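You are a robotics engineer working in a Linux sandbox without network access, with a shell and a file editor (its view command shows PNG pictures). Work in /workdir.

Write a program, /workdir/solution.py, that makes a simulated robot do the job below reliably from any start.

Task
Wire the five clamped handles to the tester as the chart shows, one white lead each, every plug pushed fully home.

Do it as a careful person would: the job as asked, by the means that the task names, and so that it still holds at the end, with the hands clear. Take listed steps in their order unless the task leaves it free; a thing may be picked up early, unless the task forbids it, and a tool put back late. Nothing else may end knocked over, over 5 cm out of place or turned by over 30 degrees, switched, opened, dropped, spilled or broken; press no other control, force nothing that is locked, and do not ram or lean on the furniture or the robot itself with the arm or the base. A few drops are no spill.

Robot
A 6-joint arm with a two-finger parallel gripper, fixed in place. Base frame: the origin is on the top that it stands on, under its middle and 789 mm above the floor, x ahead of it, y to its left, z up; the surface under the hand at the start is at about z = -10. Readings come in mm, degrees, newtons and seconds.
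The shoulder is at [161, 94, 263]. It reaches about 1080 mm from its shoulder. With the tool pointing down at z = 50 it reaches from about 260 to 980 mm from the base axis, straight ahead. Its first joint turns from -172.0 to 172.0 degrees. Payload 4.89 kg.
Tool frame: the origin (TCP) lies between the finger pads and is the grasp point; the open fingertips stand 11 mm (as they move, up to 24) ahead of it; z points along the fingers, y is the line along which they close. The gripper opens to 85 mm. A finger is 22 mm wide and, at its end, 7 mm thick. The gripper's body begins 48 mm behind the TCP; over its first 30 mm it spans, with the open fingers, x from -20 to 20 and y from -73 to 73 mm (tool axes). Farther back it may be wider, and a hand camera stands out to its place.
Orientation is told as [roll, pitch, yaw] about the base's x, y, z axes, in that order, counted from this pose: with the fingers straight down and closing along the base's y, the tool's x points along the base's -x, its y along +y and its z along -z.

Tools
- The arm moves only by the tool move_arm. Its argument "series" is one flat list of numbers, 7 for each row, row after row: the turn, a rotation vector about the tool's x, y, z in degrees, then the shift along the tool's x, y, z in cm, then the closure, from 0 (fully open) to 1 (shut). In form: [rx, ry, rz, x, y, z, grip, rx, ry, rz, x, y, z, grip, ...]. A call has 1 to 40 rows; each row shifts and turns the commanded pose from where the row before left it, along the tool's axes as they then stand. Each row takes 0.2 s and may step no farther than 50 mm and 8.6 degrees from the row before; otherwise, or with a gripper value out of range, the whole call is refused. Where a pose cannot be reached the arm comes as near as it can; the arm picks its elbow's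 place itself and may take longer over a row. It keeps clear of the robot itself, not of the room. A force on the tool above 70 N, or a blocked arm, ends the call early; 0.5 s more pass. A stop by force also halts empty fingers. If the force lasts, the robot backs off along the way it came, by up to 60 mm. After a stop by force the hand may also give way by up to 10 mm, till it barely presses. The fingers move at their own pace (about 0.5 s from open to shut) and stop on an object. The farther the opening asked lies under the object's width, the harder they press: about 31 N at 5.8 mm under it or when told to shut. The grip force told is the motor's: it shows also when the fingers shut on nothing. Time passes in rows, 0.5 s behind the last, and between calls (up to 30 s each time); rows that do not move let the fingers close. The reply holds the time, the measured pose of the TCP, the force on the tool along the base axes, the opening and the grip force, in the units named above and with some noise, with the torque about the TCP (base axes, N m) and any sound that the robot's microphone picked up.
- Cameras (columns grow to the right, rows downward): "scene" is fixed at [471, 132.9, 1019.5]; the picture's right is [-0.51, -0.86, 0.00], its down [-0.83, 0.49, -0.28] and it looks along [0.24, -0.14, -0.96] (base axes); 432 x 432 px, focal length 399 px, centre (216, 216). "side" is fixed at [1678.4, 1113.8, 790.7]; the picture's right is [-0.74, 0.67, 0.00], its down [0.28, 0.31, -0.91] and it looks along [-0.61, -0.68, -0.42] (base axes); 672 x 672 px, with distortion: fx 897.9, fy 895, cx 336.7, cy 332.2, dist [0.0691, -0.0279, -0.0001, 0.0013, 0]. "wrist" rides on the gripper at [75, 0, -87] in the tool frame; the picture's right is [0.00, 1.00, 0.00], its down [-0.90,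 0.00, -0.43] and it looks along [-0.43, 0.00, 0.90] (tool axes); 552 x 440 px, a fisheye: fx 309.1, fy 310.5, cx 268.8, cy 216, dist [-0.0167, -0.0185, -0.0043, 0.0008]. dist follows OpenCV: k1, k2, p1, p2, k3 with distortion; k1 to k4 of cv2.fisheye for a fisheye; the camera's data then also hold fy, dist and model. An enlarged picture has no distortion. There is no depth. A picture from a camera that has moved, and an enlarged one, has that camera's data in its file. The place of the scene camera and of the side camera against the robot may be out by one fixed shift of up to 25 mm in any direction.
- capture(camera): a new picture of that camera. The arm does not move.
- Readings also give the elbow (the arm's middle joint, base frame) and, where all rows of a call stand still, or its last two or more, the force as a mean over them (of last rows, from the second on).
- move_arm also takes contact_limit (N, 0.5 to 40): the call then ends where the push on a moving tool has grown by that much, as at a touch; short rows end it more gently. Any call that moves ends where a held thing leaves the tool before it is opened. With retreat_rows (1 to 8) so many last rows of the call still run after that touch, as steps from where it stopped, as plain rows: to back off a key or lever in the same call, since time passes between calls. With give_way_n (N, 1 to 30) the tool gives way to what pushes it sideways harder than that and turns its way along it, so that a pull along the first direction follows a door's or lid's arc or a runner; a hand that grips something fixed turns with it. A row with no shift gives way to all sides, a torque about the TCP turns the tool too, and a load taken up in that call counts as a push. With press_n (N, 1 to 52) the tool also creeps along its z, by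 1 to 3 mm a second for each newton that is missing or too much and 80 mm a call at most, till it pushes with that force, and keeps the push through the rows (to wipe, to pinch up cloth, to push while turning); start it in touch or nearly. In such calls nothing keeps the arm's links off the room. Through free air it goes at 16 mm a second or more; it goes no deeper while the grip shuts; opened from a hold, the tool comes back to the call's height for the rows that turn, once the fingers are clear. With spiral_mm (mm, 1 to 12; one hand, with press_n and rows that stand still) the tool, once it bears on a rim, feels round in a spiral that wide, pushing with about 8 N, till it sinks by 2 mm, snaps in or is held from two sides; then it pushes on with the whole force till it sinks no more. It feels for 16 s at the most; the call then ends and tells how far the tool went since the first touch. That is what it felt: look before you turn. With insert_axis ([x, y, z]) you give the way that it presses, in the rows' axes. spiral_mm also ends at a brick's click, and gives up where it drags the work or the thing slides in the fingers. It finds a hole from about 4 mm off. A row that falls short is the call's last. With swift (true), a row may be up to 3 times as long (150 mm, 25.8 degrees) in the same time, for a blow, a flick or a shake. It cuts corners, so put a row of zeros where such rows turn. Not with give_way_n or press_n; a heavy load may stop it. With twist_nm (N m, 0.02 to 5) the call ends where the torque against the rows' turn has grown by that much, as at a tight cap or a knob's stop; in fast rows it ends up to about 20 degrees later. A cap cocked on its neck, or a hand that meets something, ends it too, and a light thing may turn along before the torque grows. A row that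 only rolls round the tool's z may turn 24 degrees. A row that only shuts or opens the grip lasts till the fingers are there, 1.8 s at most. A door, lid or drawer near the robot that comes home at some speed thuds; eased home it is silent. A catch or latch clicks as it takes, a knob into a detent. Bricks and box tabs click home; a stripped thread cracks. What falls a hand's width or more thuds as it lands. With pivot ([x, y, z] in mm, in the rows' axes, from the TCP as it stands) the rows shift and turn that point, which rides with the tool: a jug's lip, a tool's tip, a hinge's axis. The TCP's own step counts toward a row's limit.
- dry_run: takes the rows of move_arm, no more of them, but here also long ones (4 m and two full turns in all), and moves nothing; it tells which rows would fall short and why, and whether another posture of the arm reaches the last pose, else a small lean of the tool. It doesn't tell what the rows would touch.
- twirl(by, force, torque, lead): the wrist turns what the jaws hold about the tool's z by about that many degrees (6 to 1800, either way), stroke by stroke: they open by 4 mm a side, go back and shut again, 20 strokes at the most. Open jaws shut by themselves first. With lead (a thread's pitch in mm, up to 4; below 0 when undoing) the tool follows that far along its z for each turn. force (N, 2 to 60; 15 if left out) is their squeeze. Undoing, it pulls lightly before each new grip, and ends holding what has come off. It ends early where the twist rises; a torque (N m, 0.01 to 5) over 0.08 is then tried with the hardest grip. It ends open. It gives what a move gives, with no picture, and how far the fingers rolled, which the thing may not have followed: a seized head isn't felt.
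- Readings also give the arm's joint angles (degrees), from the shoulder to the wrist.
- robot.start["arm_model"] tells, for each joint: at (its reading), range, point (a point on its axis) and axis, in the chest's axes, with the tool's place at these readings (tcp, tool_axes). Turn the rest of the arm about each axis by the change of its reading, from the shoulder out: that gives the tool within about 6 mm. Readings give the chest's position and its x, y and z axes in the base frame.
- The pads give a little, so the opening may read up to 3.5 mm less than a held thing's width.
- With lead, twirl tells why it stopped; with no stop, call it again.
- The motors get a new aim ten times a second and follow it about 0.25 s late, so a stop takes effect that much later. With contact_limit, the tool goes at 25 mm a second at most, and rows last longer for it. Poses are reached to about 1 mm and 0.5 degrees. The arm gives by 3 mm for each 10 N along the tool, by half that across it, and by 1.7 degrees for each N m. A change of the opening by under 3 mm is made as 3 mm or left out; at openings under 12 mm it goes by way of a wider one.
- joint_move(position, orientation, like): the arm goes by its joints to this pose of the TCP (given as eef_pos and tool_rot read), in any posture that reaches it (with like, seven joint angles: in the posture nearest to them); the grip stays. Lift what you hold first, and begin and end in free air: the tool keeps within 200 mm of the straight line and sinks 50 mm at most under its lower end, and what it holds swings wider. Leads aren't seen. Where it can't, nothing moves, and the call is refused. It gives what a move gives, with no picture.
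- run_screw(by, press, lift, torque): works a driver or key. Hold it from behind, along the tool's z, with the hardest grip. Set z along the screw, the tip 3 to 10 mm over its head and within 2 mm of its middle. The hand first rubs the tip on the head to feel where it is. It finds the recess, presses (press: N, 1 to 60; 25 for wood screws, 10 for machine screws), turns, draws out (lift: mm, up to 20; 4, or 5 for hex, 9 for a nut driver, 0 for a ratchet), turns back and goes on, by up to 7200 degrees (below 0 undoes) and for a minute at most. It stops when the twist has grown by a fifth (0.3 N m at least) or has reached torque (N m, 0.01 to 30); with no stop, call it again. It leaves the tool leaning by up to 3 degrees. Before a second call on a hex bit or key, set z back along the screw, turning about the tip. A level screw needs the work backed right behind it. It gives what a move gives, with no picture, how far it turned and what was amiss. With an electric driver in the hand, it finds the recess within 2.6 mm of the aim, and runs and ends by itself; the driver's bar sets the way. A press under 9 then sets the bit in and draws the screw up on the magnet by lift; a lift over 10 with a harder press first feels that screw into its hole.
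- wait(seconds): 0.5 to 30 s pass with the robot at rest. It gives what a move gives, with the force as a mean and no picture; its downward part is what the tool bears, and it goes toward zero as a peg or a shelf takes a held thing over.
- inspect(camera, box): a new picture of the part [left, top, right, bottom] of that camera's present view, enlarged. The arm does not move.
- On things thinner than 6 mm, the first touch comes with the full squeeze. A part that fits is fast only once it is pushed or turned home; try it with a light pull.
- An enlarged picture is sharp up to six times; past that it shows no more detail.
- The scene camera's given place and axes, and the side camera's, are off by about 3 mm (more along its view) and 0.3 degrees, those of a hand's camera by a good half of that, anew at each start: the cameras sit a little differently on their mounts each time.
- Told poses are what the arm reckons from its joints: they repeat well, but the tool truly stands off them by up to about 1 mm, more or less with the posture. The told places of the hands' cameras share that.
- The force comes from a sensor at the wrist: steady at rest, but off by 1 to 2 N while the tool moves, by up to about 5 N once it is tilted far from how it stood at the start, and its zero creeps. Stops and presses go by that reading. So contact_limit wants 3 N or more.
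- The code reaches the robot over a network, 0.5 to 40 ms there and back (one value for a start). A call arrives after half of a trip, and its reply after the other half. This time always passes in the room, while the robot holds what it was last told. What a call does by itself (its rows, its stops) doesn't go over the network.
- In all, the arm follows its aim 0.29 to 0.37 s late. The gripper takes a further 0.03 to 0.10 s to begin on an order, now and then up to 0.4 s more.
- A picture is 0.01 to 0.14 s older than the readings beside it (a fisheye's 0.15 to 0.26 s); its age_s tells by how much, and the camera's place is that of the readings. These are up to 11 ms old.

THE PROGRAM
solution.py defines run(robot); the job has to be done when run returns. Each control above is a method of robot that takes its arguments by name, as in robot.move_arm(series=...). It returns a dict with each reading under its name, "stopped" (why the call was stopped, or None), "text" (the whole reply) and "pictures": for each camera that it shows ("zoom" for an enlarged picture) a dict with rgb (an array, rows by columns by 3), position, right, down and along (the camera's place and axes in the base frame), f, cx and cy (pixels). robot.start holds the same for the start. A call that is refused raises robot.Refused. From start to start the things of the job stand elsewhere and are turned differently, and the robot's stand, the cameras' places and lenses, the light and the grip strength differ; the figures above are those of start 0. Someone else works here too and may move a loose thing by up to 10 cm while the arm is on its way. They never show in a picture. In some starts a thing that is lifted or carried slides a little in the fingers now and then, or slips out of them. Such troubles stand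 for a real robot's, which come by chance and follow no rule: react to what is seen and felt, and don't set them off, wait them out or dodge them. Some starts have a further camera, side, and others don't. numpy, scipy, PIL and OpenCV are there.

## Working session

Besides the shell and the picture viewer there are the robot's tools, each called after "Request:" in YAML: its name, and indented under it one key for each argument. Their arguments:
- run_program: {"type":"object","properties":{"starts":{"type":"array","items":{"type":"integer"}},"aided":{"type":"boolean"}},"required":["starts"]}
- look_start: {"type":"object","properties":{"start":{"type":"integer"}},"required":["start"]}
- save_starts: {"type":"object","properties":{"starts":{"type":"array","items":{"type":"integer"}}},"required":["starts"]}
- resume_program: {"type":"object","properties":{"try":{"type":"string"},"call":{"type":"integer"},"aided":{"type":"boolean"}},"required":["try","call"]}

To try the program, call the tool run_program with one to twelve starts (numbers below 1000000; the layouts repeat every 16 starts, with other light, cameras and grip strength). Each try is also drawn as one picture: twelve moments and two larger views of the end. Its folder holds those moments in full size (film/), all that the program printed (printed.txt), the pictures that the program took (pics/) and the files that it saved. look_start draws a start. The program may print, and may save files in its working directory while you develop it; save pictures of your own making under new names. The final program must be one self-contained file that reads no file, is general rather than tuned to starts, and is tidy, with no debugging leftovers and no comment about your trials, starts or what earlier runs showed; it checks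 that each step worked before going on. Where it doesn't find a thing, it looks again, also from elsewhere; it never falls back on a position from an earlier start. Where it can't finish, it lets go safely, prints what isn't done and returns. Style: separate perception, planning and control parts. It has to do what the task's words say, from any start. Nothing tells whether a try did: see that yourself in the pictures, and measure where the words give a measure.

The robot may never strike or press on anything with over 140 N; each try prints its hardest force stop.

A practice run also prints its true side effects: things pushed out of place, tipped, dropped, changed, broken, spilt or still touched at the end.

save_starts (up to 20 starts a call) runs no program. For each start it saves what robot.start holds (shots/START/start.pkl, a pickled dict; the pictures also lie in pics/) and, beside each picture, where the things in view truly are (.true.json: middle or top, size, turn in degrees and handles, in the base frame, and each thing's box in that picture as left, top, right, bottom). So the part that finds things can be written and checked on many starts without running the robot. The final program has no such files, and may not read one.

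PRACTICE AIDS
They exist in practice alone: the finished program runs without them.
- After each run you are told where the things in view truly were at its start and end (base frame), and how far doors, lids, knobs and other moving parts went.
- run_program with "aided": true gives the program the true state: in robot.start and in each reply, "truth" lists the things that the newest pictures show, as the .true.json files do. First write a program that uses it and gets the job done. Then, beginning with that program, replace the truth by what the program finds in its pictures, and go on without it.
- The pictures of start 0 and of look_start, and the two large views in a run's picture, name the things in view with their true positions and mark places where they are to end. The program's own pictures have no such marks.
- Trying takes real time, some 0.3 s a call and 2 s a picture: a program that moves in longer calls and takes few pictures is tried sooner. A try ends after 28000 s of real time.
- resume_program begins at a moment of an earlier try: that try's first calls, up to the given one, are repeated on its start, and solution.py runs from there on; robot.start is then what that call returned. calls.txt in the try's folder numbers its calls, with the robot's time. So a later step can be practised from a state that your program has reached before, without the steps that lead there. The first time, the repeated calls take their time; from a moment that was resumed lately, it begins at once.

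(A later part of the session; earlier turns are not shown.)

Request:
resume_program:
  try: "011_start39"
  call: 45
  aided: true

```text
start 39: the program ran to its end; ended at 149 s after 38 calls; force stops 0; side effects: bi lead5 is still touched; picture: runs/019_start39/film.png
truly, at the start (base frame, mm): white lead middle [1062.0, -9.0, -6.0]; white plug middle [1061.0, 95.0, -3.0], turned -155.0 degrees; white plug middle [1041.0, 83.0, -4.0], turned -165.0 degrees; white lead middle [970.0, 78.0, -7.0]; white plug middle [1031.0, 176.0, -4.0], turned 168.0 degrees; white plug middle [981.0, 178.0, -4.0], turned 156.0 degrees; white lead middle [942.0, 104.0, -4.0]; white plug middle [888.0, 200.0, -4.0], turned -127.0 degrees; white plug middle [835.0, 147.0, -4.0], turned -127.0 degrees; white lead middle [373.0, -9.0, -7.0]; white plug middle [450.0, 68.0, -4.0], turned 145.0 degrees; white plug middle [417.0, 90.0, -4.0], turned 146.0 degrees; white lead middle [443.0, 91.0, -1.0]; white plug middle [399.0, 195.0, -4.0], turned 167.0 degrees; white plug middle [382.0, 140.0, -4.0], turned -109.0 degrees
truly, at the end (base frame, mm): white lead middle [1062.0, -9.0, -6.0]; white plug middle [1061.0, 95.0, -3.0], turned -155.0 degrees; white plug middle [1041.0, 83.0, -4.0], turned -165.0 degrees; white lead middle [970.0, 78.0, -7.0]; white plug middle [1031.0, 176.0, -4.0], turned 168.0 degrees; white plug middle [981.0, 178.0, -4.0], turned 156.0 degrees; white lead middle [942.0, 104.0, -4.0]; white plug middle [888.0, 200.0, -4.0], turned -127.0 degrees; white plug middle [835.0, 147.0, -4.0], turned -127.0 degrees; white lead middle [373.0, -9.0, -7.0]; white plug middle [450.0, 68.0, -4.0], turned 145.0 degrees; white plug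 middle [417.0, 90.0, -4.0], turned 146.0 degrees; white lead middle [762.0, 117.0, 24.0]; white plug middle [787.0, 60.0, 57.0], turned -101.0 degrees; white plug middle [611.0, 162.0, -4.0], turned 58.0 degrees
[-0.  0. -1.] [-0.04  1.    0.  ]
  half t119.7 tip [ 0.13 -0.86 -2.98] F [-1.35 -3.56  9.9 ] turn [-0.63 11.06  5.56] []
   true [([784.0, 59.0, 57.0], 13)]
   true [([784.0, 59.0, 57.0], 13)]
gap 0.8
   true [([786.0, 59.0, 57.0], 13)]
  31.3 [1.04 1.44 1.2 ] 0.8 
  31.4 [ 1.12 -0.45  5.6 ] 0.8 
  31.3 [ 2.81 -0.28  7.7 ] 0.8 
  31.3 [ 2.46  0.9  11.2 ] 0.8 
  30.5 [ 2.67  0.81 14.2 ] 0.8 
  30.1 [ 1.99  0.28 17.2 ] 0.8 
  29.8 [ 1.76  1.07 20.8 ] 0.8 
  29.7 [ 1.79  0.17 23.4 ] 0.8 
  29.2 [ 2.13 -0.71 26.7 ] 0.8 
  29.0 [ 1.08 -1.86 29.5 ] 0.8 
  28.8 [ 2.28 -1.91 33.9 ] 0.8 
  27.6 [ 1.42 -0.54 34.4 ] 0.8 
  27.3 [ 1.12 -0.45 37.5 ] 0.8 
  27.2 [ 1.48  0.46 40.2 ] 0.8 
  26.9 [ 1.02 -0.56 44.8 ] 0.8 
  26.4 [ 1.17 -1.65 48.5 ] 0.8 
   true [([787.0, 59.0, 57.0], 15)]
   true [([787.0, 60.0, 57.0], 12)]
```

```bash
cd /workdir && wc -l dev/p[0-9]*.py && ls runs | tail -30
```

```text
  122 dev/p0_head.py
  153 dev/p1_view.py
  112 dev/p2_rig.py
  191 dev/p3_top.py
   91 dev/p4_kin.py
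  145 dev/p5_plan.py
  247 dev/p5b_grasp.py
  169 dev/p6_ctl.py
  353 dev/p7_job.py
 1583 total
009_start20
009_start21
009_start22
009_start23
009_start24
009_start25
009_start26
009_start27
010_start32
010_start33
010_start36
010_start39
011_start32
011_start33
011_start36
011_start39
012_start32
012_start33
012_start36
012_start39
013_start39
014_start39
015_start39
016_start32
016_start33
016_start36
016_start39
017_start32
018_start32
019_start39
```

```bash
cd /workdir && cat dev/p7_job.py
```

```text
class Surveyor:
    """Finds the tester, the handles and the chart."""

    SOCKET_VIEWS = [((-20, -50, 480), (100, -50, 0), 0), ((0, -200, 480), (0, 40, 0), 90),
                    ((130, -50, 450), (-40, -20, 0), 135), ((0, 130, 420), (0, 0, 60), 90),
                    ((-120, 60, 450), (20, 0, 40), 65), ((-100, -170, 480), (40, 30, 0), 65),
                    ((100, 80, 430), (-20, 0, 40), 115), ((0, -50, 500), (0, 20, 0), 90)]
    CHART_VIEWS = [(-250, 140, 350), (-180, 170, 340), (-220, 100, 420)]

    def __init__(self, robot, arm, camera):
        self.robot, self.arm, self.camera = robot, arm, camera
        self.kinematics = Kinematics(robot.start)

    def survey(self):
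        """Returns the workspace, the ports from 1 to 5, and the handles that go with them."""
        found = self.measure_sockets(Workspace(self.kinematics, Bench.under(self.find_ports())))
        self.camera.correction = found.correction
        space = Workspace(self.kinematics, Bench.under(found.ports))
        order = pair_by_colour(self.read_chart(space), found.colours)
        return space, found.ports, found.handles[order]

    def find_ports(self):
        """Finds the ports roughly with the scene camera, swinging the arm out of its way."""
        self.arm.shift(UP * (400 - self.arm.aim.p[2]))
        raised, view = self.arm.aim, View(self.robot.start["pictures"]["scene"])
        for swing in (None, 0, 30, -25):
            if swing is not None:
                goal = Pose(np.zeros(3), turn(UP, swing)).carrying(raised)
                self.arm.travel(self.arm.line(goal), still=2)
                view = View(self.robot.capture(camera="scene")["pictures"]["scene"])
            row = port_row(view)
            if row is not None:
                return view.at_height(row, PORT_HEIGHT - 5)
        raise Setback("the tester was not found")

    def measure_sockets(self, space):
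        bench, spots = space.bench, []
        rig = bench.world(list(itertools.product((-175, 175), (-135, 50), (50, 150))))
        for count, (eye, target, down) in enumerate(self.SOCKET_VIEWS, 1):
            self.arm.go(space, looking(*bench.world([eye, target]), bench.R @ heading(down)))
            spots += round_spots(self.camera.view_of(rig))
            found = count >= 4 and survey_sockets(spots, bench)
            if found:
                return found
        raise Setback("the sockets were not found")

    def read_chart(self, space):
        bench, chart = space.bench, space.bench.chart()
        corners = chart.world([(x, 0, z) for x in (-140, 140) for z in (0, 260)])
        for eye in self.CHART_VIEWS:
            pose = looking(bench.world(eye), chart.world([0, 0, 40]), bench.R[:, 1])
            if space.room([pose], self.arm.gap)[0][0] > 5:
                self.arm.go(space, pose)
                colours = chart_colours(self.camera.view_of(corners), bench)
                if colours is not None:
                    return colours
        raise Setback("the chart could not be read")


class Hand:
    """Picks plugs up, puts them down, plugs them in and pulls them out."""

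    def __init__(self, arm, camera, space):
        self.arm, self.camera, self.space = arm, camera, space
        self.held = None            # the pose, in the tool, of what it last picked up
        self.slanted = False        # whether that can be plugged in as it is held

    def routes(self):
        return Routes(self.space, self.held)

    def pick(self, sighting):
        """Hovers over a lead until a close look agrees with the planned grasp, and takes it."""
        for look in range(4):
            grasp = best_grasp(self.space, sighting)
            if grasp is None:
                raise Setback("there is no room to grasp the lead")
            if look and norm(self.arm.aim.turn_to(grasp.tool)) < 25:
                break
            self.arm.go(self.space, grasp.tool.shifted(30 * UP))
            sighting = self.camera.sight_near(self.space, sighting.plug.p, 20)
        self.close_on(grasp)
        self.arm.shift(24 * UP, step=15)

    def close_on(self, grasp):
        """Feels for the top with the open fingers and shuts them just above it."""
        arm = self.arm
        arm.opening = grasp.opening
        arm.travel(self.space.sweep([arm.aim, grasp.tool.shifted(18 * UP)], 20), still=2)
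        arm.travel(arm.line(grasp.tool.shifted(15 * UP)))
        for _ in range(2):
            arm.feel(grasp.tool.p - 6 * UP - arm.aim.p)
            height = (arm.pose.p - grasp.tool.p)[2]
            if height < 3:
                break
        if height > 7:
            raise Setback("the fingers came down on something")
        arm.follow(arm.line(grasp.tool.shifted(UP * (max(height, grasp.clearance or height) + 1))))
        arm.shut_on(grasp.width)
        held, flat = arm.pose.inverse().carrying(grasp.thing), np.array([1.0, 0.0, 1.0])
        self.held = Pose(held.p * flat, axes_from(held.R[:, 2] * flat, held.R[:, 0] * flat))
        self.slanted = grasp.slanted

    def put_down(self, x, angles):
        """Sets what it holds down in the lane and lets go; returns that place."""
        arm = self.arm
        rows = self.routes().to_lane(arm.aim, x, angles)
        arm.carry(rows and rows + [rows[-1].shifted(-10 * UP)])
        arm.feel(-18 * UP)
        place = arm.pose.world(self.held.p)
        arm.follow([arm.pose.shifted(UP)])
        arm.set_jaws(OPENING)
        arm.shift(70 * UP, step=25, still=2)
        return place

    def regrip(self, x, angles):
        """Puts the plug down in the lane and takes it anew until it is in the slanted grasp."""
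        for attempt in range(4):
            if not self.slanted:
                place = self.put_down(x - 15 * attempt, np.roll(angles, -attempt))
                self.pick(self.camera.sight_near(self.space, place, 55))
        if not self.slanted:
            raise Setback("the plug does not stay as it is laid")

    def let_go(self):
        """Takes what it holds back to the top, and lifts the fingers clear."""
        arm = self.arm
        if arm.opening == 0 and arm.gap > 1.5:
            arm.follow(arm.way_back())
            x, _, height = self.space.bench.local(arm.pose.p)
            if height > 70:
                with contextlib.suppress(Setback):
                    self.put_down(min(x + 50, 130), HEAD_ANGLES)
        arm.set_jaws(OPENING)
        arm.follow(arm.line(arm.aim.shifted(15 * UP - 25 * arm.aim.R[:, 2]), 15))

    def plug_in(self, socket):
        """Plugs in the held plug, which hovers over the socket, and backs away from it. Returns
        the tool's pose round the seated plug and the plug's pose in the tool."""
        arm = self.arm
        plug = arm.pose.carrying(self.held)
        ahead, plainness = plug_advance(self.camera.close_up(plug), plug)
        if plainness > 0.45:
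            if not -3.5 < ahead < 8:
                raise Setback("the plug has slid in the fingers")
            self.held = self.held.shifted(ahead * self.held.R[:, 0])
        rest = self.find_socket(socket)
        if not self.push_home(socket, rest):
            self.pull_out(rest)
            raise Setback("the plug did not snap home")
        seat = arm.pose, self.held
        arm.set_jaws(OPENING)
        arm.follow(way_out(*seat))
        return seat

    def depth_in(self, socket):
        return (socket - self.arm.pose.carrying(self.held).world([PIN_END, 0, 0]))[2]

    def find_socket(self, socket):
        """Feels the pin's tip into the socket; returns the force's reading in free air."""
        arm = self.arm
        outward = unit(level(arm.pose.carrying(self.held).R[:, 2]))
        for miss in (0, -5, 5):
            over = Pose(socket + miss * outward + (PIN_END + 5) * UP, axes_from(outward, -UP))
            arm.settle(over.carrying(self.held.inverse()))
            hover, rest = arm.aim, arm.force
            if arm.feel(-13 * UP):
                report = arm.follow([], still=2, press_n=9, spiral_mm=6,
                                    insert_axis=self.held.R[:, 0].tolist())
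                if "sank" in str(report) and self.depth_in(socket) < 12:
                    return rest
            arm.shift(UP * (hover.p - arm.aim.p)[2], step=5)
        raise Setback("the pin did not find the socket")

    def push_home(self, socket, rest):
        """Pushes the plug in, and rocks it where it jams; returns whether it snapped home."""
        arm, snaps = self.arm, self.arm.sounds.count("snap")
        pivot = self.held.world([PIN_END - 3, 0, 0])
        side = 1 if arm.pose.carrying(self.held).local(socket)[2] > 0 else -1

        def snapped():
            return arm.sounds.count("snap") > snaps

        def done(force):
            return snapped() and force > 20 or self.depth_in(socket) > 14

        for rock in (0, 7, 7, -21, -7):
            if rock:
                axes = arm.aim.R @ turn(self.held.R[:, 1], side * rock)
                arm.follow(between(arm.aim, pose_with(pivot, arm.aim.world(pivot), axes), 1, 2,
                                   pivot), still=1)
            arm.strain(-UP, rest, done)
            if done(np.inf):
                break
        return snapped()

    def pull_out(self, rest):
        arm, height = self.arm, self.arm.pose.p[2]
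        arm.strain(UP, rest, lambda force: arm.pose.p[2] > height + 9 and force < 8)
        arm.shift(HOVER * UP, step=6)

    def unplug(self, tool, held):
        """Takes a seated plug as it was let go, and pulls it out."""
        arm, pops = self.arm, self.arm.sounds.count("pop")
        rows = way_out(tool, held)
        arm.go(self.space, rows[-1])
        arm.travel(rows[::-1] + [tool], still=2, contact_limit=HARDEST_TUG)
        rest = arm.force
        arm.shut_on(PLUG_WIDTH)
        self.held, self.slanted = held, True
        self.pull_out(rest)
        if arm.sounds.count("pop") == pops:
            arm.set_jaws(OPENING)
            raise Setback("the plug did not come out")


class Job:
    """Wires one lead after the other, and starts a step anew where it did not work."""

    ATTEMPTS = 12

    def __init__(self, arm, camera, space):
        self.arm, self.camera, self.space, self.bench = arm, camera, space, space.bench
        self.hand = Hand(arm, camera, space)
        self.left_lying = []        # the plugs of the other loose leads
        self.tail = None            # where the present lead's tail was laid
        self.tried = []             # where leads were picked at

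    def look_over(self, area, used):
        """The sightings in an area of the top, from a place unlike those used so far."""
        self.arm.opening = OPENING
        points = open_ground(self.bench, area)
        used += self.space.viewpoints(points, 400, OPENING, self.arm.aim, used)[:1]
        self.arm.go(self.space, used[-1])
        return Sighting.all_on(self.camera.map_of(self.space, area))

    def look_for_leads(self, count):
        """Looks over the whole top, and again from elsewhere while it finds too few plugs."""
        used, sightings = [], []
        for area in (FAR_HALF, NEAR_HALF, NEAR_HALF, FAR_HALF):
            sightings += [new for new in self.look_over(area, used)
                          if all(norm(new.plug.p - old.plug.p) > 9 for old in sightings)]
            if len(sightings) >= 2 * count:
                break
        return sightings

    def is_new(self, plug):
        """Whether a plug is none of those that were left lying."""
        return plug.partner is None and all(norm(plug.p - old.p) > 12 for old in self.left_lying)

    def find_free_end(self, port):
        """The sighting of the plug whose cord runs to this port, or None."""
        def rest_of_way(plug):
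            return norm(level(plug.cord[-1] - port))

        used, x = [], self.bench.local(port)[0]
        for left, right in ((-380, 100), (-380, 100), (-120, 320)):
            ends = [s for s in self.look_over(((x + left, -115), (x + right, 180)), used)
                    if self.is_new(s.plug) and s.plug.cord_length() + rest_of_way(s.plug) < 440]
            if ends:
                return min(ends, key=lambda s: rest_of_way(s.plug) + norm(s.plug.p - self.tail) / 2)
        return None

    def pick_loose_lead(self, count):
        """Takes one of the loose leads by an end; returns whether all of it was in sight."""
        sightings = self.look_for_leads(count)
        sighting = next_lead(self.space, sightings, self.tried)
        if sighting is None:
            raise Setback("no loose lead within reach was found")
        plug = sighting.plug
        self.tried.append(plug.p)
        self.left_lying = [s.plug for s in sightings if s.plug not in (plug, plug.partner)]
        self.hand.pick(sighting)
        return plug.partner is not None

    def lay_tail(self, x):
        """Lays the tail of the hanging lead in the lane, again and again until it is seen there."""
        aims = [LANE, LANE - 40, LANE + 30, LANE - 20, LANE + 15]
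        area = ((x - 90, 0), (x + 160, 180))
        for _ in range(5):
            aim = aims.pop(0)
            self.arm.carry(self.hand.routes().lay_tail(self.arm.aim, x, aim), still=3)
            self.arm.trail = [self.arm.aim]
            tails = [plug.p for plug in self.camera.map_of(self.space, area).plugs()
                     if self.is_new(plug)]
            if tails:
                self.tail = min(tails, key=lambda tail: norm(self.bench.local(tail) - [x, aim, 0]))
                miss = self.bench.local(self.tail)[1] - (LANE + 15)
                if abs(miss) < 40:
                    return
                aims.insert(0, np.clip(aim - miss, 40, 140))
        raise Setback("the lead's tail would not lie in the lane")

    def connect_port(self, port, free):
        """Lays the held lead along the lane and plugs its head into the port. A lead that is not
        known to be free is lifted with care."""
        arm, hand = self.arm, self.hand
        tail, head = lane_places(self.bench, port, self.left_lying)
        arm.carry(hand.routes().aloft(arm.aim), **({} if free else {"contact_limit": HARDEST_TUG}))
        self.lay_tail(tail)
        hand.regrip(head, HEAD_ANGLES)
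        arm.carry(hand.routes().to_port(arm.aim, port), still=2)
        return hand.plug_in(port)

    def connect_handle(self, sighting, port, handle):
        arm, hand = self.arm, self.hand
        hand.pick(sighting)
        hand.regrip(self.bench.local(port)[0] - 170, TAIL_ANGLES)
        arm.carry(hand.routes().to_handle(arm.aim, port, handle), still=2,
                  contact_limit=HARDEST_TUG)
        hand.plug_in(handle)
        self.space.add_cord(port, handle)

    def wire(self, port, handle, count):
        """Wires one of so many loose leads. If its free end is lost or out of reach once the
        other is in the port, the lead is unplugged and laid out anew."""
        seat, tries_left = None, 0
        for _ in range(self.ATTEMPTS):
            try:
                if not tries_left:
                    if seat:
                        self.hand.unplug(*seat)
                    free, seat = not seat and self.pick_loose_lead(count), None
                    seat, tries_left = self.connect_port(port, free), 4
                sighting = self.find_free_end(port)
                tries_left = tries_left - 1 if sighting else 0
                if sighting:
                    return self.connect_handle(sighting, port, handle)
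            except Setback as setback:
                print(f"Trying again: {setback}.")
                self.hand.let_go()
        raise Setback("a lead could not be wired in spite of several attempts")

    def withdraw(self):
        """Parks the hand high over the front of the bench."""
        with contextlib.suppress(Setback):
            self.arm.go(self.space, Pose(self.bench.world([-150, 110, 400]),
                                         axes_from(-UP, -self.bench.R[:, 1])))


def run(robot):
    arm = Arm(robot)
    camera = HandCamera(robot, arm)
    job, unwired = None, [1, 2, 3, 4, 5]
    try:
        space, ports, handles = Surveyor(robot, arm, camera).survey()
        job = Job(arm, camera, space)
        for port, handle in zip(ports, handles):
            job.wire(port, handle, len(unwired))
            print(f"Port {unwired.pop(0)} is wired.")
    except Setback as setback:
        print(f"Not done: ports {unwired} are not wired, because {setback}.")
    if job:
        job.withdraw()
```

```bash
cd /workdir && cat dev/p5b_grasp.py dev/p6_ctl.py
```

```text
# ---- grasps and routes ---------------------------------------------------------------

OPENING = 26.0
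SLANT = 45.0            # a plug is plugged in with the fingers at this angle to its pin
LANE = 95.0             # leads are laid out along this line in front of the tester
HOVER = 12.0            # a pin is brought this close over its socket before it is aimed
HANGING = 430.0         # held this high, a lead hangs free
HEAD_ANGLES = (-55, -75, -40)       # headings under which a lead's first plug is put down
TAIL_ANGLES = (-140, -120, -160)    # and its second
NEAR_HALF = ((-480, -115), (25, 180))
FAR_HALF = ((-25, -150), (434, 180))


def spread(bench, area, count=9):
    """A grid of points over an area of the top."""
    xs, ys = np.linspace(*area, count).T
    return bench.world([(x, y, PLUG_WIDTH / 2) for x in xs for y in ys])


def open_ground(bench, area):
    """Points of an area where leads can lie."""
    points = spread(bench, area, 12)
    x, y, _ = bench.local(points).T
    return points[(np.abs(x) > 175) | (y > 60)]


def fingers_at(pitch, lean=0.0, opening=OPENING):
    """The tool's pose, in the frame of a lying plug, with the fingers round its body and their
    lowest corner on the top. They point ahead by pitch and sideways by lean."""
    axes = turn([1, 0, 0], lean) @ turn([0, 1, 0], -pitch) @ np.diag([1.0, -1.0, -1.0])
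    corners = np.array([(x, y * (opening / 2 + 7), FINGER_TIP) for x in (-11, 11) for y in (-1, 1)])
    grip = np.array([-11 * np.clip(pitch / SLANT, -1, 1), 0.0, FINGER_TIP])
    tool = pose_with(grip, [-6.5 * pitch / SLANT, 0.0, 0.0], axes)
    return tool.shifted(-UP * (tool.world(corners)[:, 2].min() + PLUG_WIDTH / 2))


@dataclass
class Sighting:
    """A plug with the map that shows it, and the other plugs on that map."""
    top: TopMap
    plug: Plug
    others: list

    @classmethod
    def all_on(cls, top):
        plugs = top.plugs()
        return [cls(top, plug, [other for other in plugs if other is not plug]) for plug in plugs]

    def in_the_way(self, hold, opening, width):
        """Whether another plug, and whether anything at all, lies where the fingers pass as they
        close on a thing that runs along the hold's x."""
        ys = np.linspace(width / 2 + 3, opening / 2 + 7.5, 6)
        points = hold.world([(x, side * y, 0) for x in range(-12, 13, 2) for y in ys
                             for side in (-1, 1)])
        bodies = [np.all(np.abs(plug.local(points)[:, :2]) < (BODY_END + 1.5, 6.5), axis=1).any()
                  for plug in self.others]
        return any(bodies), (self.top.whiteness(points) > 0.6).sum() > 1


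@dataclass
class Grasp:
    """A way to take a lead off the top."""
    tool: Pose
    thing: Pose                 # the plug, or the piece of cord
    width: float
    opening: float
    cost: float
    clearance: float = 0.0      # how far above the top the fingers shut
    slanted: bool = False       # whether the plug can be plugged in with it


def roomiest(space, grasps):
    """The cheapest of the grasps for which the arm has room, or None."""
    if not grasps:
        return None
    fixed, cords = space.room([grasp.tool for grasp in grasps], OPENING)
    above = space.room([grasp.tool.shifted(30 * UP) for grasp in grasps], OPENING)[0]
    for grasp, spare, cord_room in zip(grasps, np.minimum(fixed, above), cords):
        grasp.cost += np.inf if spare < 1 else max(0, 6 - spare) / 2 + max(0, 25 - cord_room) / 10
    best = min(grasps, key=lambda grasp: grasp.cost)
    return best if best.cost < np.inf else None


def slanted_grasps(sighting):
    """Grasps of a plug's body from behind, which leave its front free."""
    plug, grasps = sighting.plug, []
    for opening in (OPENING, 20):
        if any(sighting.in_the_way(plug.shifted(-6 * plug.R[:, 0]), opening, PLUG_WIDTH)):
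            continue
        for pitch, lean in itertools.product(range(10, 56, 5), (0, 7, -7)):
            miss = abs(pitch - plug.tilt - SLANT)
            if miss < 17:
                tool = plug.carrying(fingers_at(pitch, lean, opening))
                front = plug.resting().local(tool.world([11, 0, FINGER_TIP]))[0]
                grasps.append(Grasp(
                    tool.shifted((8 - front) * plug.R[:, 0]), plug.resting(), PLUG_WIDTH, opening,
                    miss / 10 + abs(lean) / 4 + (OPENING - opening) / 6, slanted=True))
    return grasps


def grasps_from_above(hold, thing, width, opening, cost, clearance=0.0):
    return [Grasp(Pose(hold.p, hold.R @ turn(UP, flip)).carrying(fingers_at(pitch, lean, opening)),
                  thing, width, opening, cost + (lean / 9) ** 2 + (pitch / 25) ** 2 + flip / 90
                  + abs(lean) * max(opening - 20, 0) / 84, clearance * (abs(lean) < 14))
            for flip in (0, 180) for pitch in (0, 15, -15, 30, -30, 45)
            for lean in (0, 7, -7, 14, -14, 21, -21) if abs(lean) < 2 * width - 2]


def body_grasps(sighting):
    """Grasps of a plug's body for moving it; over a cord beside it the fingers stay higher."""
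    plug, grasps = sighting.plug, []
    for along, (opening, cost) in itertools.product((0, -8, 8), ((OPENING, 0), (20, 0.5), (17, 3))):
        hold = plug.shifted(plug.R[:, 0] * along)
        blocked, cluttered = sighting.in_the_way(hold, opening, PLUG_WIDTH)
        if not blocked:
            grasps += grasps_from_above(hold, plug.resting(), PLUG_WIDTH, opening,
                                        cost + abs(along) / 7 + 2 * cluttered,
                                        CORD_WIDTH * cluttered)
    return grasps


def thin_grasps(sighting):
    """Grasps of a plug's pin, or of its cord close behind it."""
    plug, cord, grasps = sighting.plug, sighting.plug.cord, []
    holds = [(plug.shifted(plug.R[:, 0] * (BODY_END + 13.5)), plug, PIN_WIDTH, 6)]
    for i in range(3, min(len(cord) - 2, 60), 3):
        piece = Pose(cord[i], axes_from(UP, cord[i - 2] - cord[i + 2]))
        holds.append((piece, piece, CORD_WIDTH, 5 + i / 4))
    for (hold, thing, width, cost), opening in itertools.product(holds, (18, 13)):
        if not any(sighting.in_the_way(hold, opening, width)):
            grasps += grasps_from_above(hold, thing, width, opening, cost + (18 - opening) / 5)
    return grasps


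def best_grasp(space, sighting):
    """The best grasp for which there is room, or None."""
    grasps = (roomiest(space, kind(sighting)) for kind in (slanted_grasps, body_grasps, thin_grasps))
    return next(filter(None, grasps), None)


def next_lead(space, sightings, tried):
    """The sighting to fetch next, or None. Leads in the lane come first, then those nearer to
    the robot; the plug should be easy to grasp, and not at a place that was tried in vain."""
    best, least = None, np.inf
    for sighting in sightings:
        grasp, plug = best_grasp(space, sighting), sighting.plug
        if grasp:
            ends = space.bench.local([end.p for end in (plug, plug.partner) if end])
            in_lane = np.abs(ends[:, 0]).min() < 150
            cost = ((-700 if in_lane else space.bench.local(plug.cord)[:, 0].mean()) / 8
                    + grasp.cost + 2 * (not grasp.slanted) + norm(ends[0, :2] - [0, LANE]) / 100
                    + 6 * sum(norm(plug.p - place) < 15 for place in tried) ** 2)
            if cost < least:
                best, least = sighting, cost
    return best


class Routes:
    """Plans where a held plug goes. Stations are (x, y, z, heading, dip) of the plug in bench
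    coordinates; at a dip of 90 the pin points down and the hand is on the heading's side."""

    def __init__(self, space, held):
        self.space, self.bench, self.held = space, space.bench, held
        self.droop = 90 - angle_between(held.R[:, 0], UP)       # the dip under an upright hand

    def tool(self, x, y, z, angle, dip=0.0):
        plug = Pose(np.array([x, y, z], float), turn(UP, angle) @ turn([0, 1, 0], dip))
        return self.bench.carrying(plug).carrying(self.held.inverse())

    def best(self, start, options, step=30.0):
        """The rows of the roomiest of several lists of tool poses, the earlier preferred."""
        best, most = None, -np.inf
        for rank, stations in enumerate(options):
            if self.space.room(stations, PLUG_WIDTH)[0].min() < 0:
                continue
            rows = self.space.sweep([start] + stations, step)
            fixed, cords = self.space.room(rows, PLUG_WIDTH)
            merit = (np.minimum(fixed, 20).mean() + min(fixed.min(), 8)
                     + np.minimum(cords, 30).mean() / 2 - rank / 4)
            if fixed.min() >= 0 and merit > most:
                best, most = rows, merit
        return best

    def aloft(self, start):
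        """Draws a lead out and up until it hangs over the lane."""
        x = np.clip(self.bench.local(start.p)[0], -240, 210)
        outward = np.cross(level(start.p), UP)
        upright = axes_from(-UP, start.R[:, 0])
        return self.best(start, [
            [Pose(self.bench.world([x, LANE + 20, 150]), upright),
             Pose(self.bench.world([x, LANE, HANGING + 20]), turn(outward, lean) @ upright)]
            for lean in (0, 15, 30, 45)])

    def lay_tail(self, start, x, y):
        """Sets the tail of a hanging lead down at this place and draws it along the lane."""
        def stations(angle):
            u, v, _ = [x, y, 0] + 35 * heading(angle)
            return [self.tool(*station, self.droop) for station in (
                (u, v, HANGING, angle), (u, v, 350, angle), (x + 120, (v + LANE) / 2, 295, angle),
                (x + 220, LANE + 10, 190, -70))]

        return self.best(start, [stations(angle) for angle in (-40, -55, -70)])

    def to_lane(self, start, x, angles):
        """Takes a plug to a place in the lane, low over the top."""
        return self.best(start, [[self.tool(x, LANE + out, 30, angle)]
                                 for angle in angles for out in (22, 30, 12)])

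    def to_port(self, start, port):
        """The hand turns high above the cord, which thus trails clear of it, and dips last."""
        x, y, z = self.bench.local(port) + (PIN_END + HOVER) * UP
        return self.best(start, [
            [self.tool(x - 50, 105, 170, -90), self.tool(x - 50, 90, 200, 170, 20),
             self.tool(x - 40, 70, 160, angle + 20, 80), self.tool(x - 10, 25, z + 5, angle, 90),
             self.tool(x, y, z, angle, 90)] for angle in (90, 80, 100, 70)])

    def to_handle(self, start, port, handle):
        """Up in front of the wired leads, over them, and to the handle from behind."""
        x, y, z = self.bench.local(handle) + (PIN_END + HOVER) * UP
        origin = self.bench.local(port)[0]
        options = []
        for angle, height in itertools.product((-90, -80, -100, -70, -60), (290, 320)):
            back_x, back_y, _ = [x, y, 0] + 20 * heading(angle)
            options.append([self.tool(origin - 60, 80, 200, -100),
                            self.tool((origin + x) / 2, -10, 330, angle, 45),
                            self.tool(back_x, back_y, height, angle, 90),
                            self.tool(back_x, back_y, z + 5, angle, 90),
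                            self.tool(x, y, z, angle, 90)])
        return self.best(start, options)


def way_out(tool, held):
    """Rows that take the open fingers off a seated plug and out from under its cord."""
    outward = unit(level(tool.carrying(held).R[:, 2]))
    return [tool.shifted(by * outward + 0.5 * by * UP) for by in (8, 20, 40, 65)]


def lane_places(bench, port, plugs):
    """Where along the lane the tail and the head of a port's lead go, clear of other leads."""
    clutter = np.vstack([np.zeros((0, 3))] + [[plug.p, *plug.cord] for plug in plugs])
    x, y, _ = bench.local(clutter).T
    x = x[(y > 55) & (np.abs(x) > 165)]
    low, high = max(x[x < 0], default=-400.0), min(x[x >= 0], default=250.0)
    head = min(max(bench.local(port)[0] + 70, low + 350), high - 50, 150)
    return float(np.clip(max(head - 290, low + 70), -340, -100)), float(max(head, -60))


# ======================================================================================
# Control
# ======================================================================================

FULL_OPENING = 85.0
HARDEST_PUSH = 50.0
HARDEST_TUG = 10.0      # a carried lead that holds back with this force is caught


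class Setback(Exception):
    """A step did not work as planned."""


class Arm:
    """Moves the tool and keeps track of the commanded pose, from which all rows count."""

    def __init__(self, robot):
        self.robot = robot
        self.sounds = ""
        self.note(robot.start)
        self.aim = self.pose
        self.trail = [self.aim]         # the poses passed since the jaws last moved
        self.opening = min(self.gap, FULL_OPENING)
        self.width = PLUG_WIDTH         # of what the jaws last shut on

    def note(self, reply):
        tilt = Rotation.from_euler("xyz", reply["tool_rot"], degrees=True).as_matrix()
        self.pose = Pose(np.array(reply["eef_pos"], float), tilt @ TOOL_DOWN)
        self.force = np.array(reply["force"], float)
        self.gap = reply["finger_gap"]
        self.sounds += "".join(s for s in reply["text"].splitlines() if s.startswith("heard"))

    def follow(self, poses, still=0, **options):
        """Goes through the poses, one row each; returns why it stopped, or None."""
        poses = list(poses)
        poses += [poses[-1] if poses else self.aim] * still
        closure = 1 - self.opening / FULL_OPENING
        for first in range(0, len(poses), 40):
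            series, last = [], self.aim
            for pose in poses[first:first + 40]:
                series += [*last.turn_to(pose), *(last.local(pose.p) / 10), closure]
                last = pose
            reply = self.robot.move_arm(series=np.round(series, 5).tolist(), **options)
            self.note(reply)
            stopped = "out of reach" if "out of reach" in reply["text"] else reply["stopped"]
            passed = [self.aim] + poses[first:first + 40]
            if stopped:
                off = [norm(q.p - self.pose.p) + norm(q.turn_to(self.pose)) for q in passed]
                passed = passed[:np.argmin(off)] + [self.pose]
            self.trail += passed[:-1]
            self.aim = passed[-1]
            if stopped:
                return stopped
        return None

    def travel(self, rows, still=0, **options):
        """Follows planned rows through free air, where any stop is a setback."""
        if not rows:
            raise Setback("there is no clear way for the arm")
        stopped = self.follow(rows, still, **options)
        if stopped:
            raise Setback(f"the arm was stopped: {stopped}")
        if still >= 2:
            self.aim = self.pose

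    def carry(self, rows, still=0, **options):
        self.travel(rows, still, **options)
        if not self.holds():
            raise Setback("the lead slipped in the fingers")

    def go(self, space, goal):
        self.travel(space.way(self.aim, goal, self.gap), still=2)

    def line(self, goal, step=40.0):
        return between(self.aim, goal, step, 8.0)

    def shift(self, by, step=40.0, **options):
        self.travel(self.line(self.aim.shifted(by), step), **options)

    def settle(self, goal, tolerance=0.5):
        """Goes to a pose nearby and takes out what the joints' friction leaves over."""
        for _ in range(3):
            self.travel(self.line(goal, 15.0), still=2)
            if norm(self.pose.p - goal.p) < tolerance:
                return

    def feel(self, by, force=4.0):
        """Creeps on until it touches something; returns whether it did."""
        return self.follow(self.line(self.aim.shifted(by), 1.5), contact_limit=force) is not None

    def strain(self, way, rest, done):
        """Bears ever harder along the way while it yields sideways, until done(force) holds or
        the force is at its limit; then it relaxes. rest is the force's reading in free air."""
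        for _ in range(20):
            force = self.force - rest
            load = -force @ way
            if done(load) or load > HARDEST_PUSH:
                break
            lack, along = force + (max(load, 4) + 9) * way, self.pose.R[:, 2]
            give = 0.15 * (lack + along * (along @ lack))
            if self.follow(self.line(self.aim.shifted(give), 1.5), still=1):
                break
        self.follow(self.line(self.pose, 5), still=1)

    def set_jaws(self, opening):
        self.opening = opening
        self.follow([], still=1)
        self.trail = [self.aim]

    def way_back(self):
        """Rows that retrace the trail to just above where the jaws closed."""
        rows = [self.aim]
        start = next((i for i, q in enumerate(self.trail) if norm(q.p - self.trail[0].p) > 8), 0)
        for pose in reversed(self.trail[start:]):
            if norm(pose.p - rows[-1].p) + norm(pose.turn_to(rows[-1])) > 4:
                rows += between(rows[-1], pose, 45.0, 8.5)
        return rows

    def shut_on(self, width):
        opening, self.width = self.opening, width
        self.set_jaws(0)
        if not self.holds():
            self.set_jaws(opening)
            raise Setback("the fingers did not close on the lead alone")

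    def holds(self):
        """Whether the jaws are shut on a thing of the right width, be it across its corners."""
        return self.opening == 0 and self.width - 3 < self.gap < 1.45 * self.width


class HandCamera:
    """Takes enlarged pictures with the camera on the hand."""

    def __init__(self, robot, arm):
        self.robot, self.arm = robot, arm
        self.lens = View(robot.start["pictures"]["wrist"])
        self.correction = ORIGIN

    def view_of(self, points):
        pixels = self.lens.pixels_of(self.arm.pose.carrying(CAMERA_MOUNT).local(points))
        pixels = np.clip(pixels, 0, self.lens.size)
        half = np.clip(np.ptp(pixels, axis=0) / 2 + 4, 46, self.lens.size / 2)
        middle = np.clip((pixels.min(0) + pixels.max(0)) / 2, half, self.lens.size - half)
        box = [int(edge) for edge in (*(middle - half), *(middle + half))]
        return View(self.robot.inspect(camera="wrist", box=box)["pictures"]["zoom"], self.correction)

    def close_up(self, plug, ahead=26):
        return self.view_of(plug.world([(x, y, 0) for x in (-16, ahead) for y in (-12, 12)]))

    def map_of(self, space, area, cell=1.0):
        (left, back), (right, front) = area
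        edges = np.linspace(left, right, int(np.ceil((right - left) / 260)) + 1)
        views = [self.view_of(spread(space.bench, ((a, back), (b, front))))
                 for a, b in zip(edges, edges[1:])]
        screens = (space.fixtures + space.bench.standing_plugs()
                   + hand_screens(self.arm.pose, self.arm.gap))
        return TopMap(views, space.bench, area, cell, screens)

    def sight_near(self, space, place, within):
        """Looks closely at the plug that should lie at a place."""
        middle = space.bench.local(place)[:2]
        top = self.map_of(space, (middle - 45 - within, middle + 45 + within), 0.4)
        sighting = min(Sighting.all_on(top), key=lambda s: norm(s.plug.p - place), default=None)
        if sighting is None or norm(sighting.plug.p - place) > within:
            raise Setback("a plug does not lie where it was expected")
        sighting.plug.tilt = nose_up(self.close_up(sighting.plug), sighting.plug)
        return sighting
```

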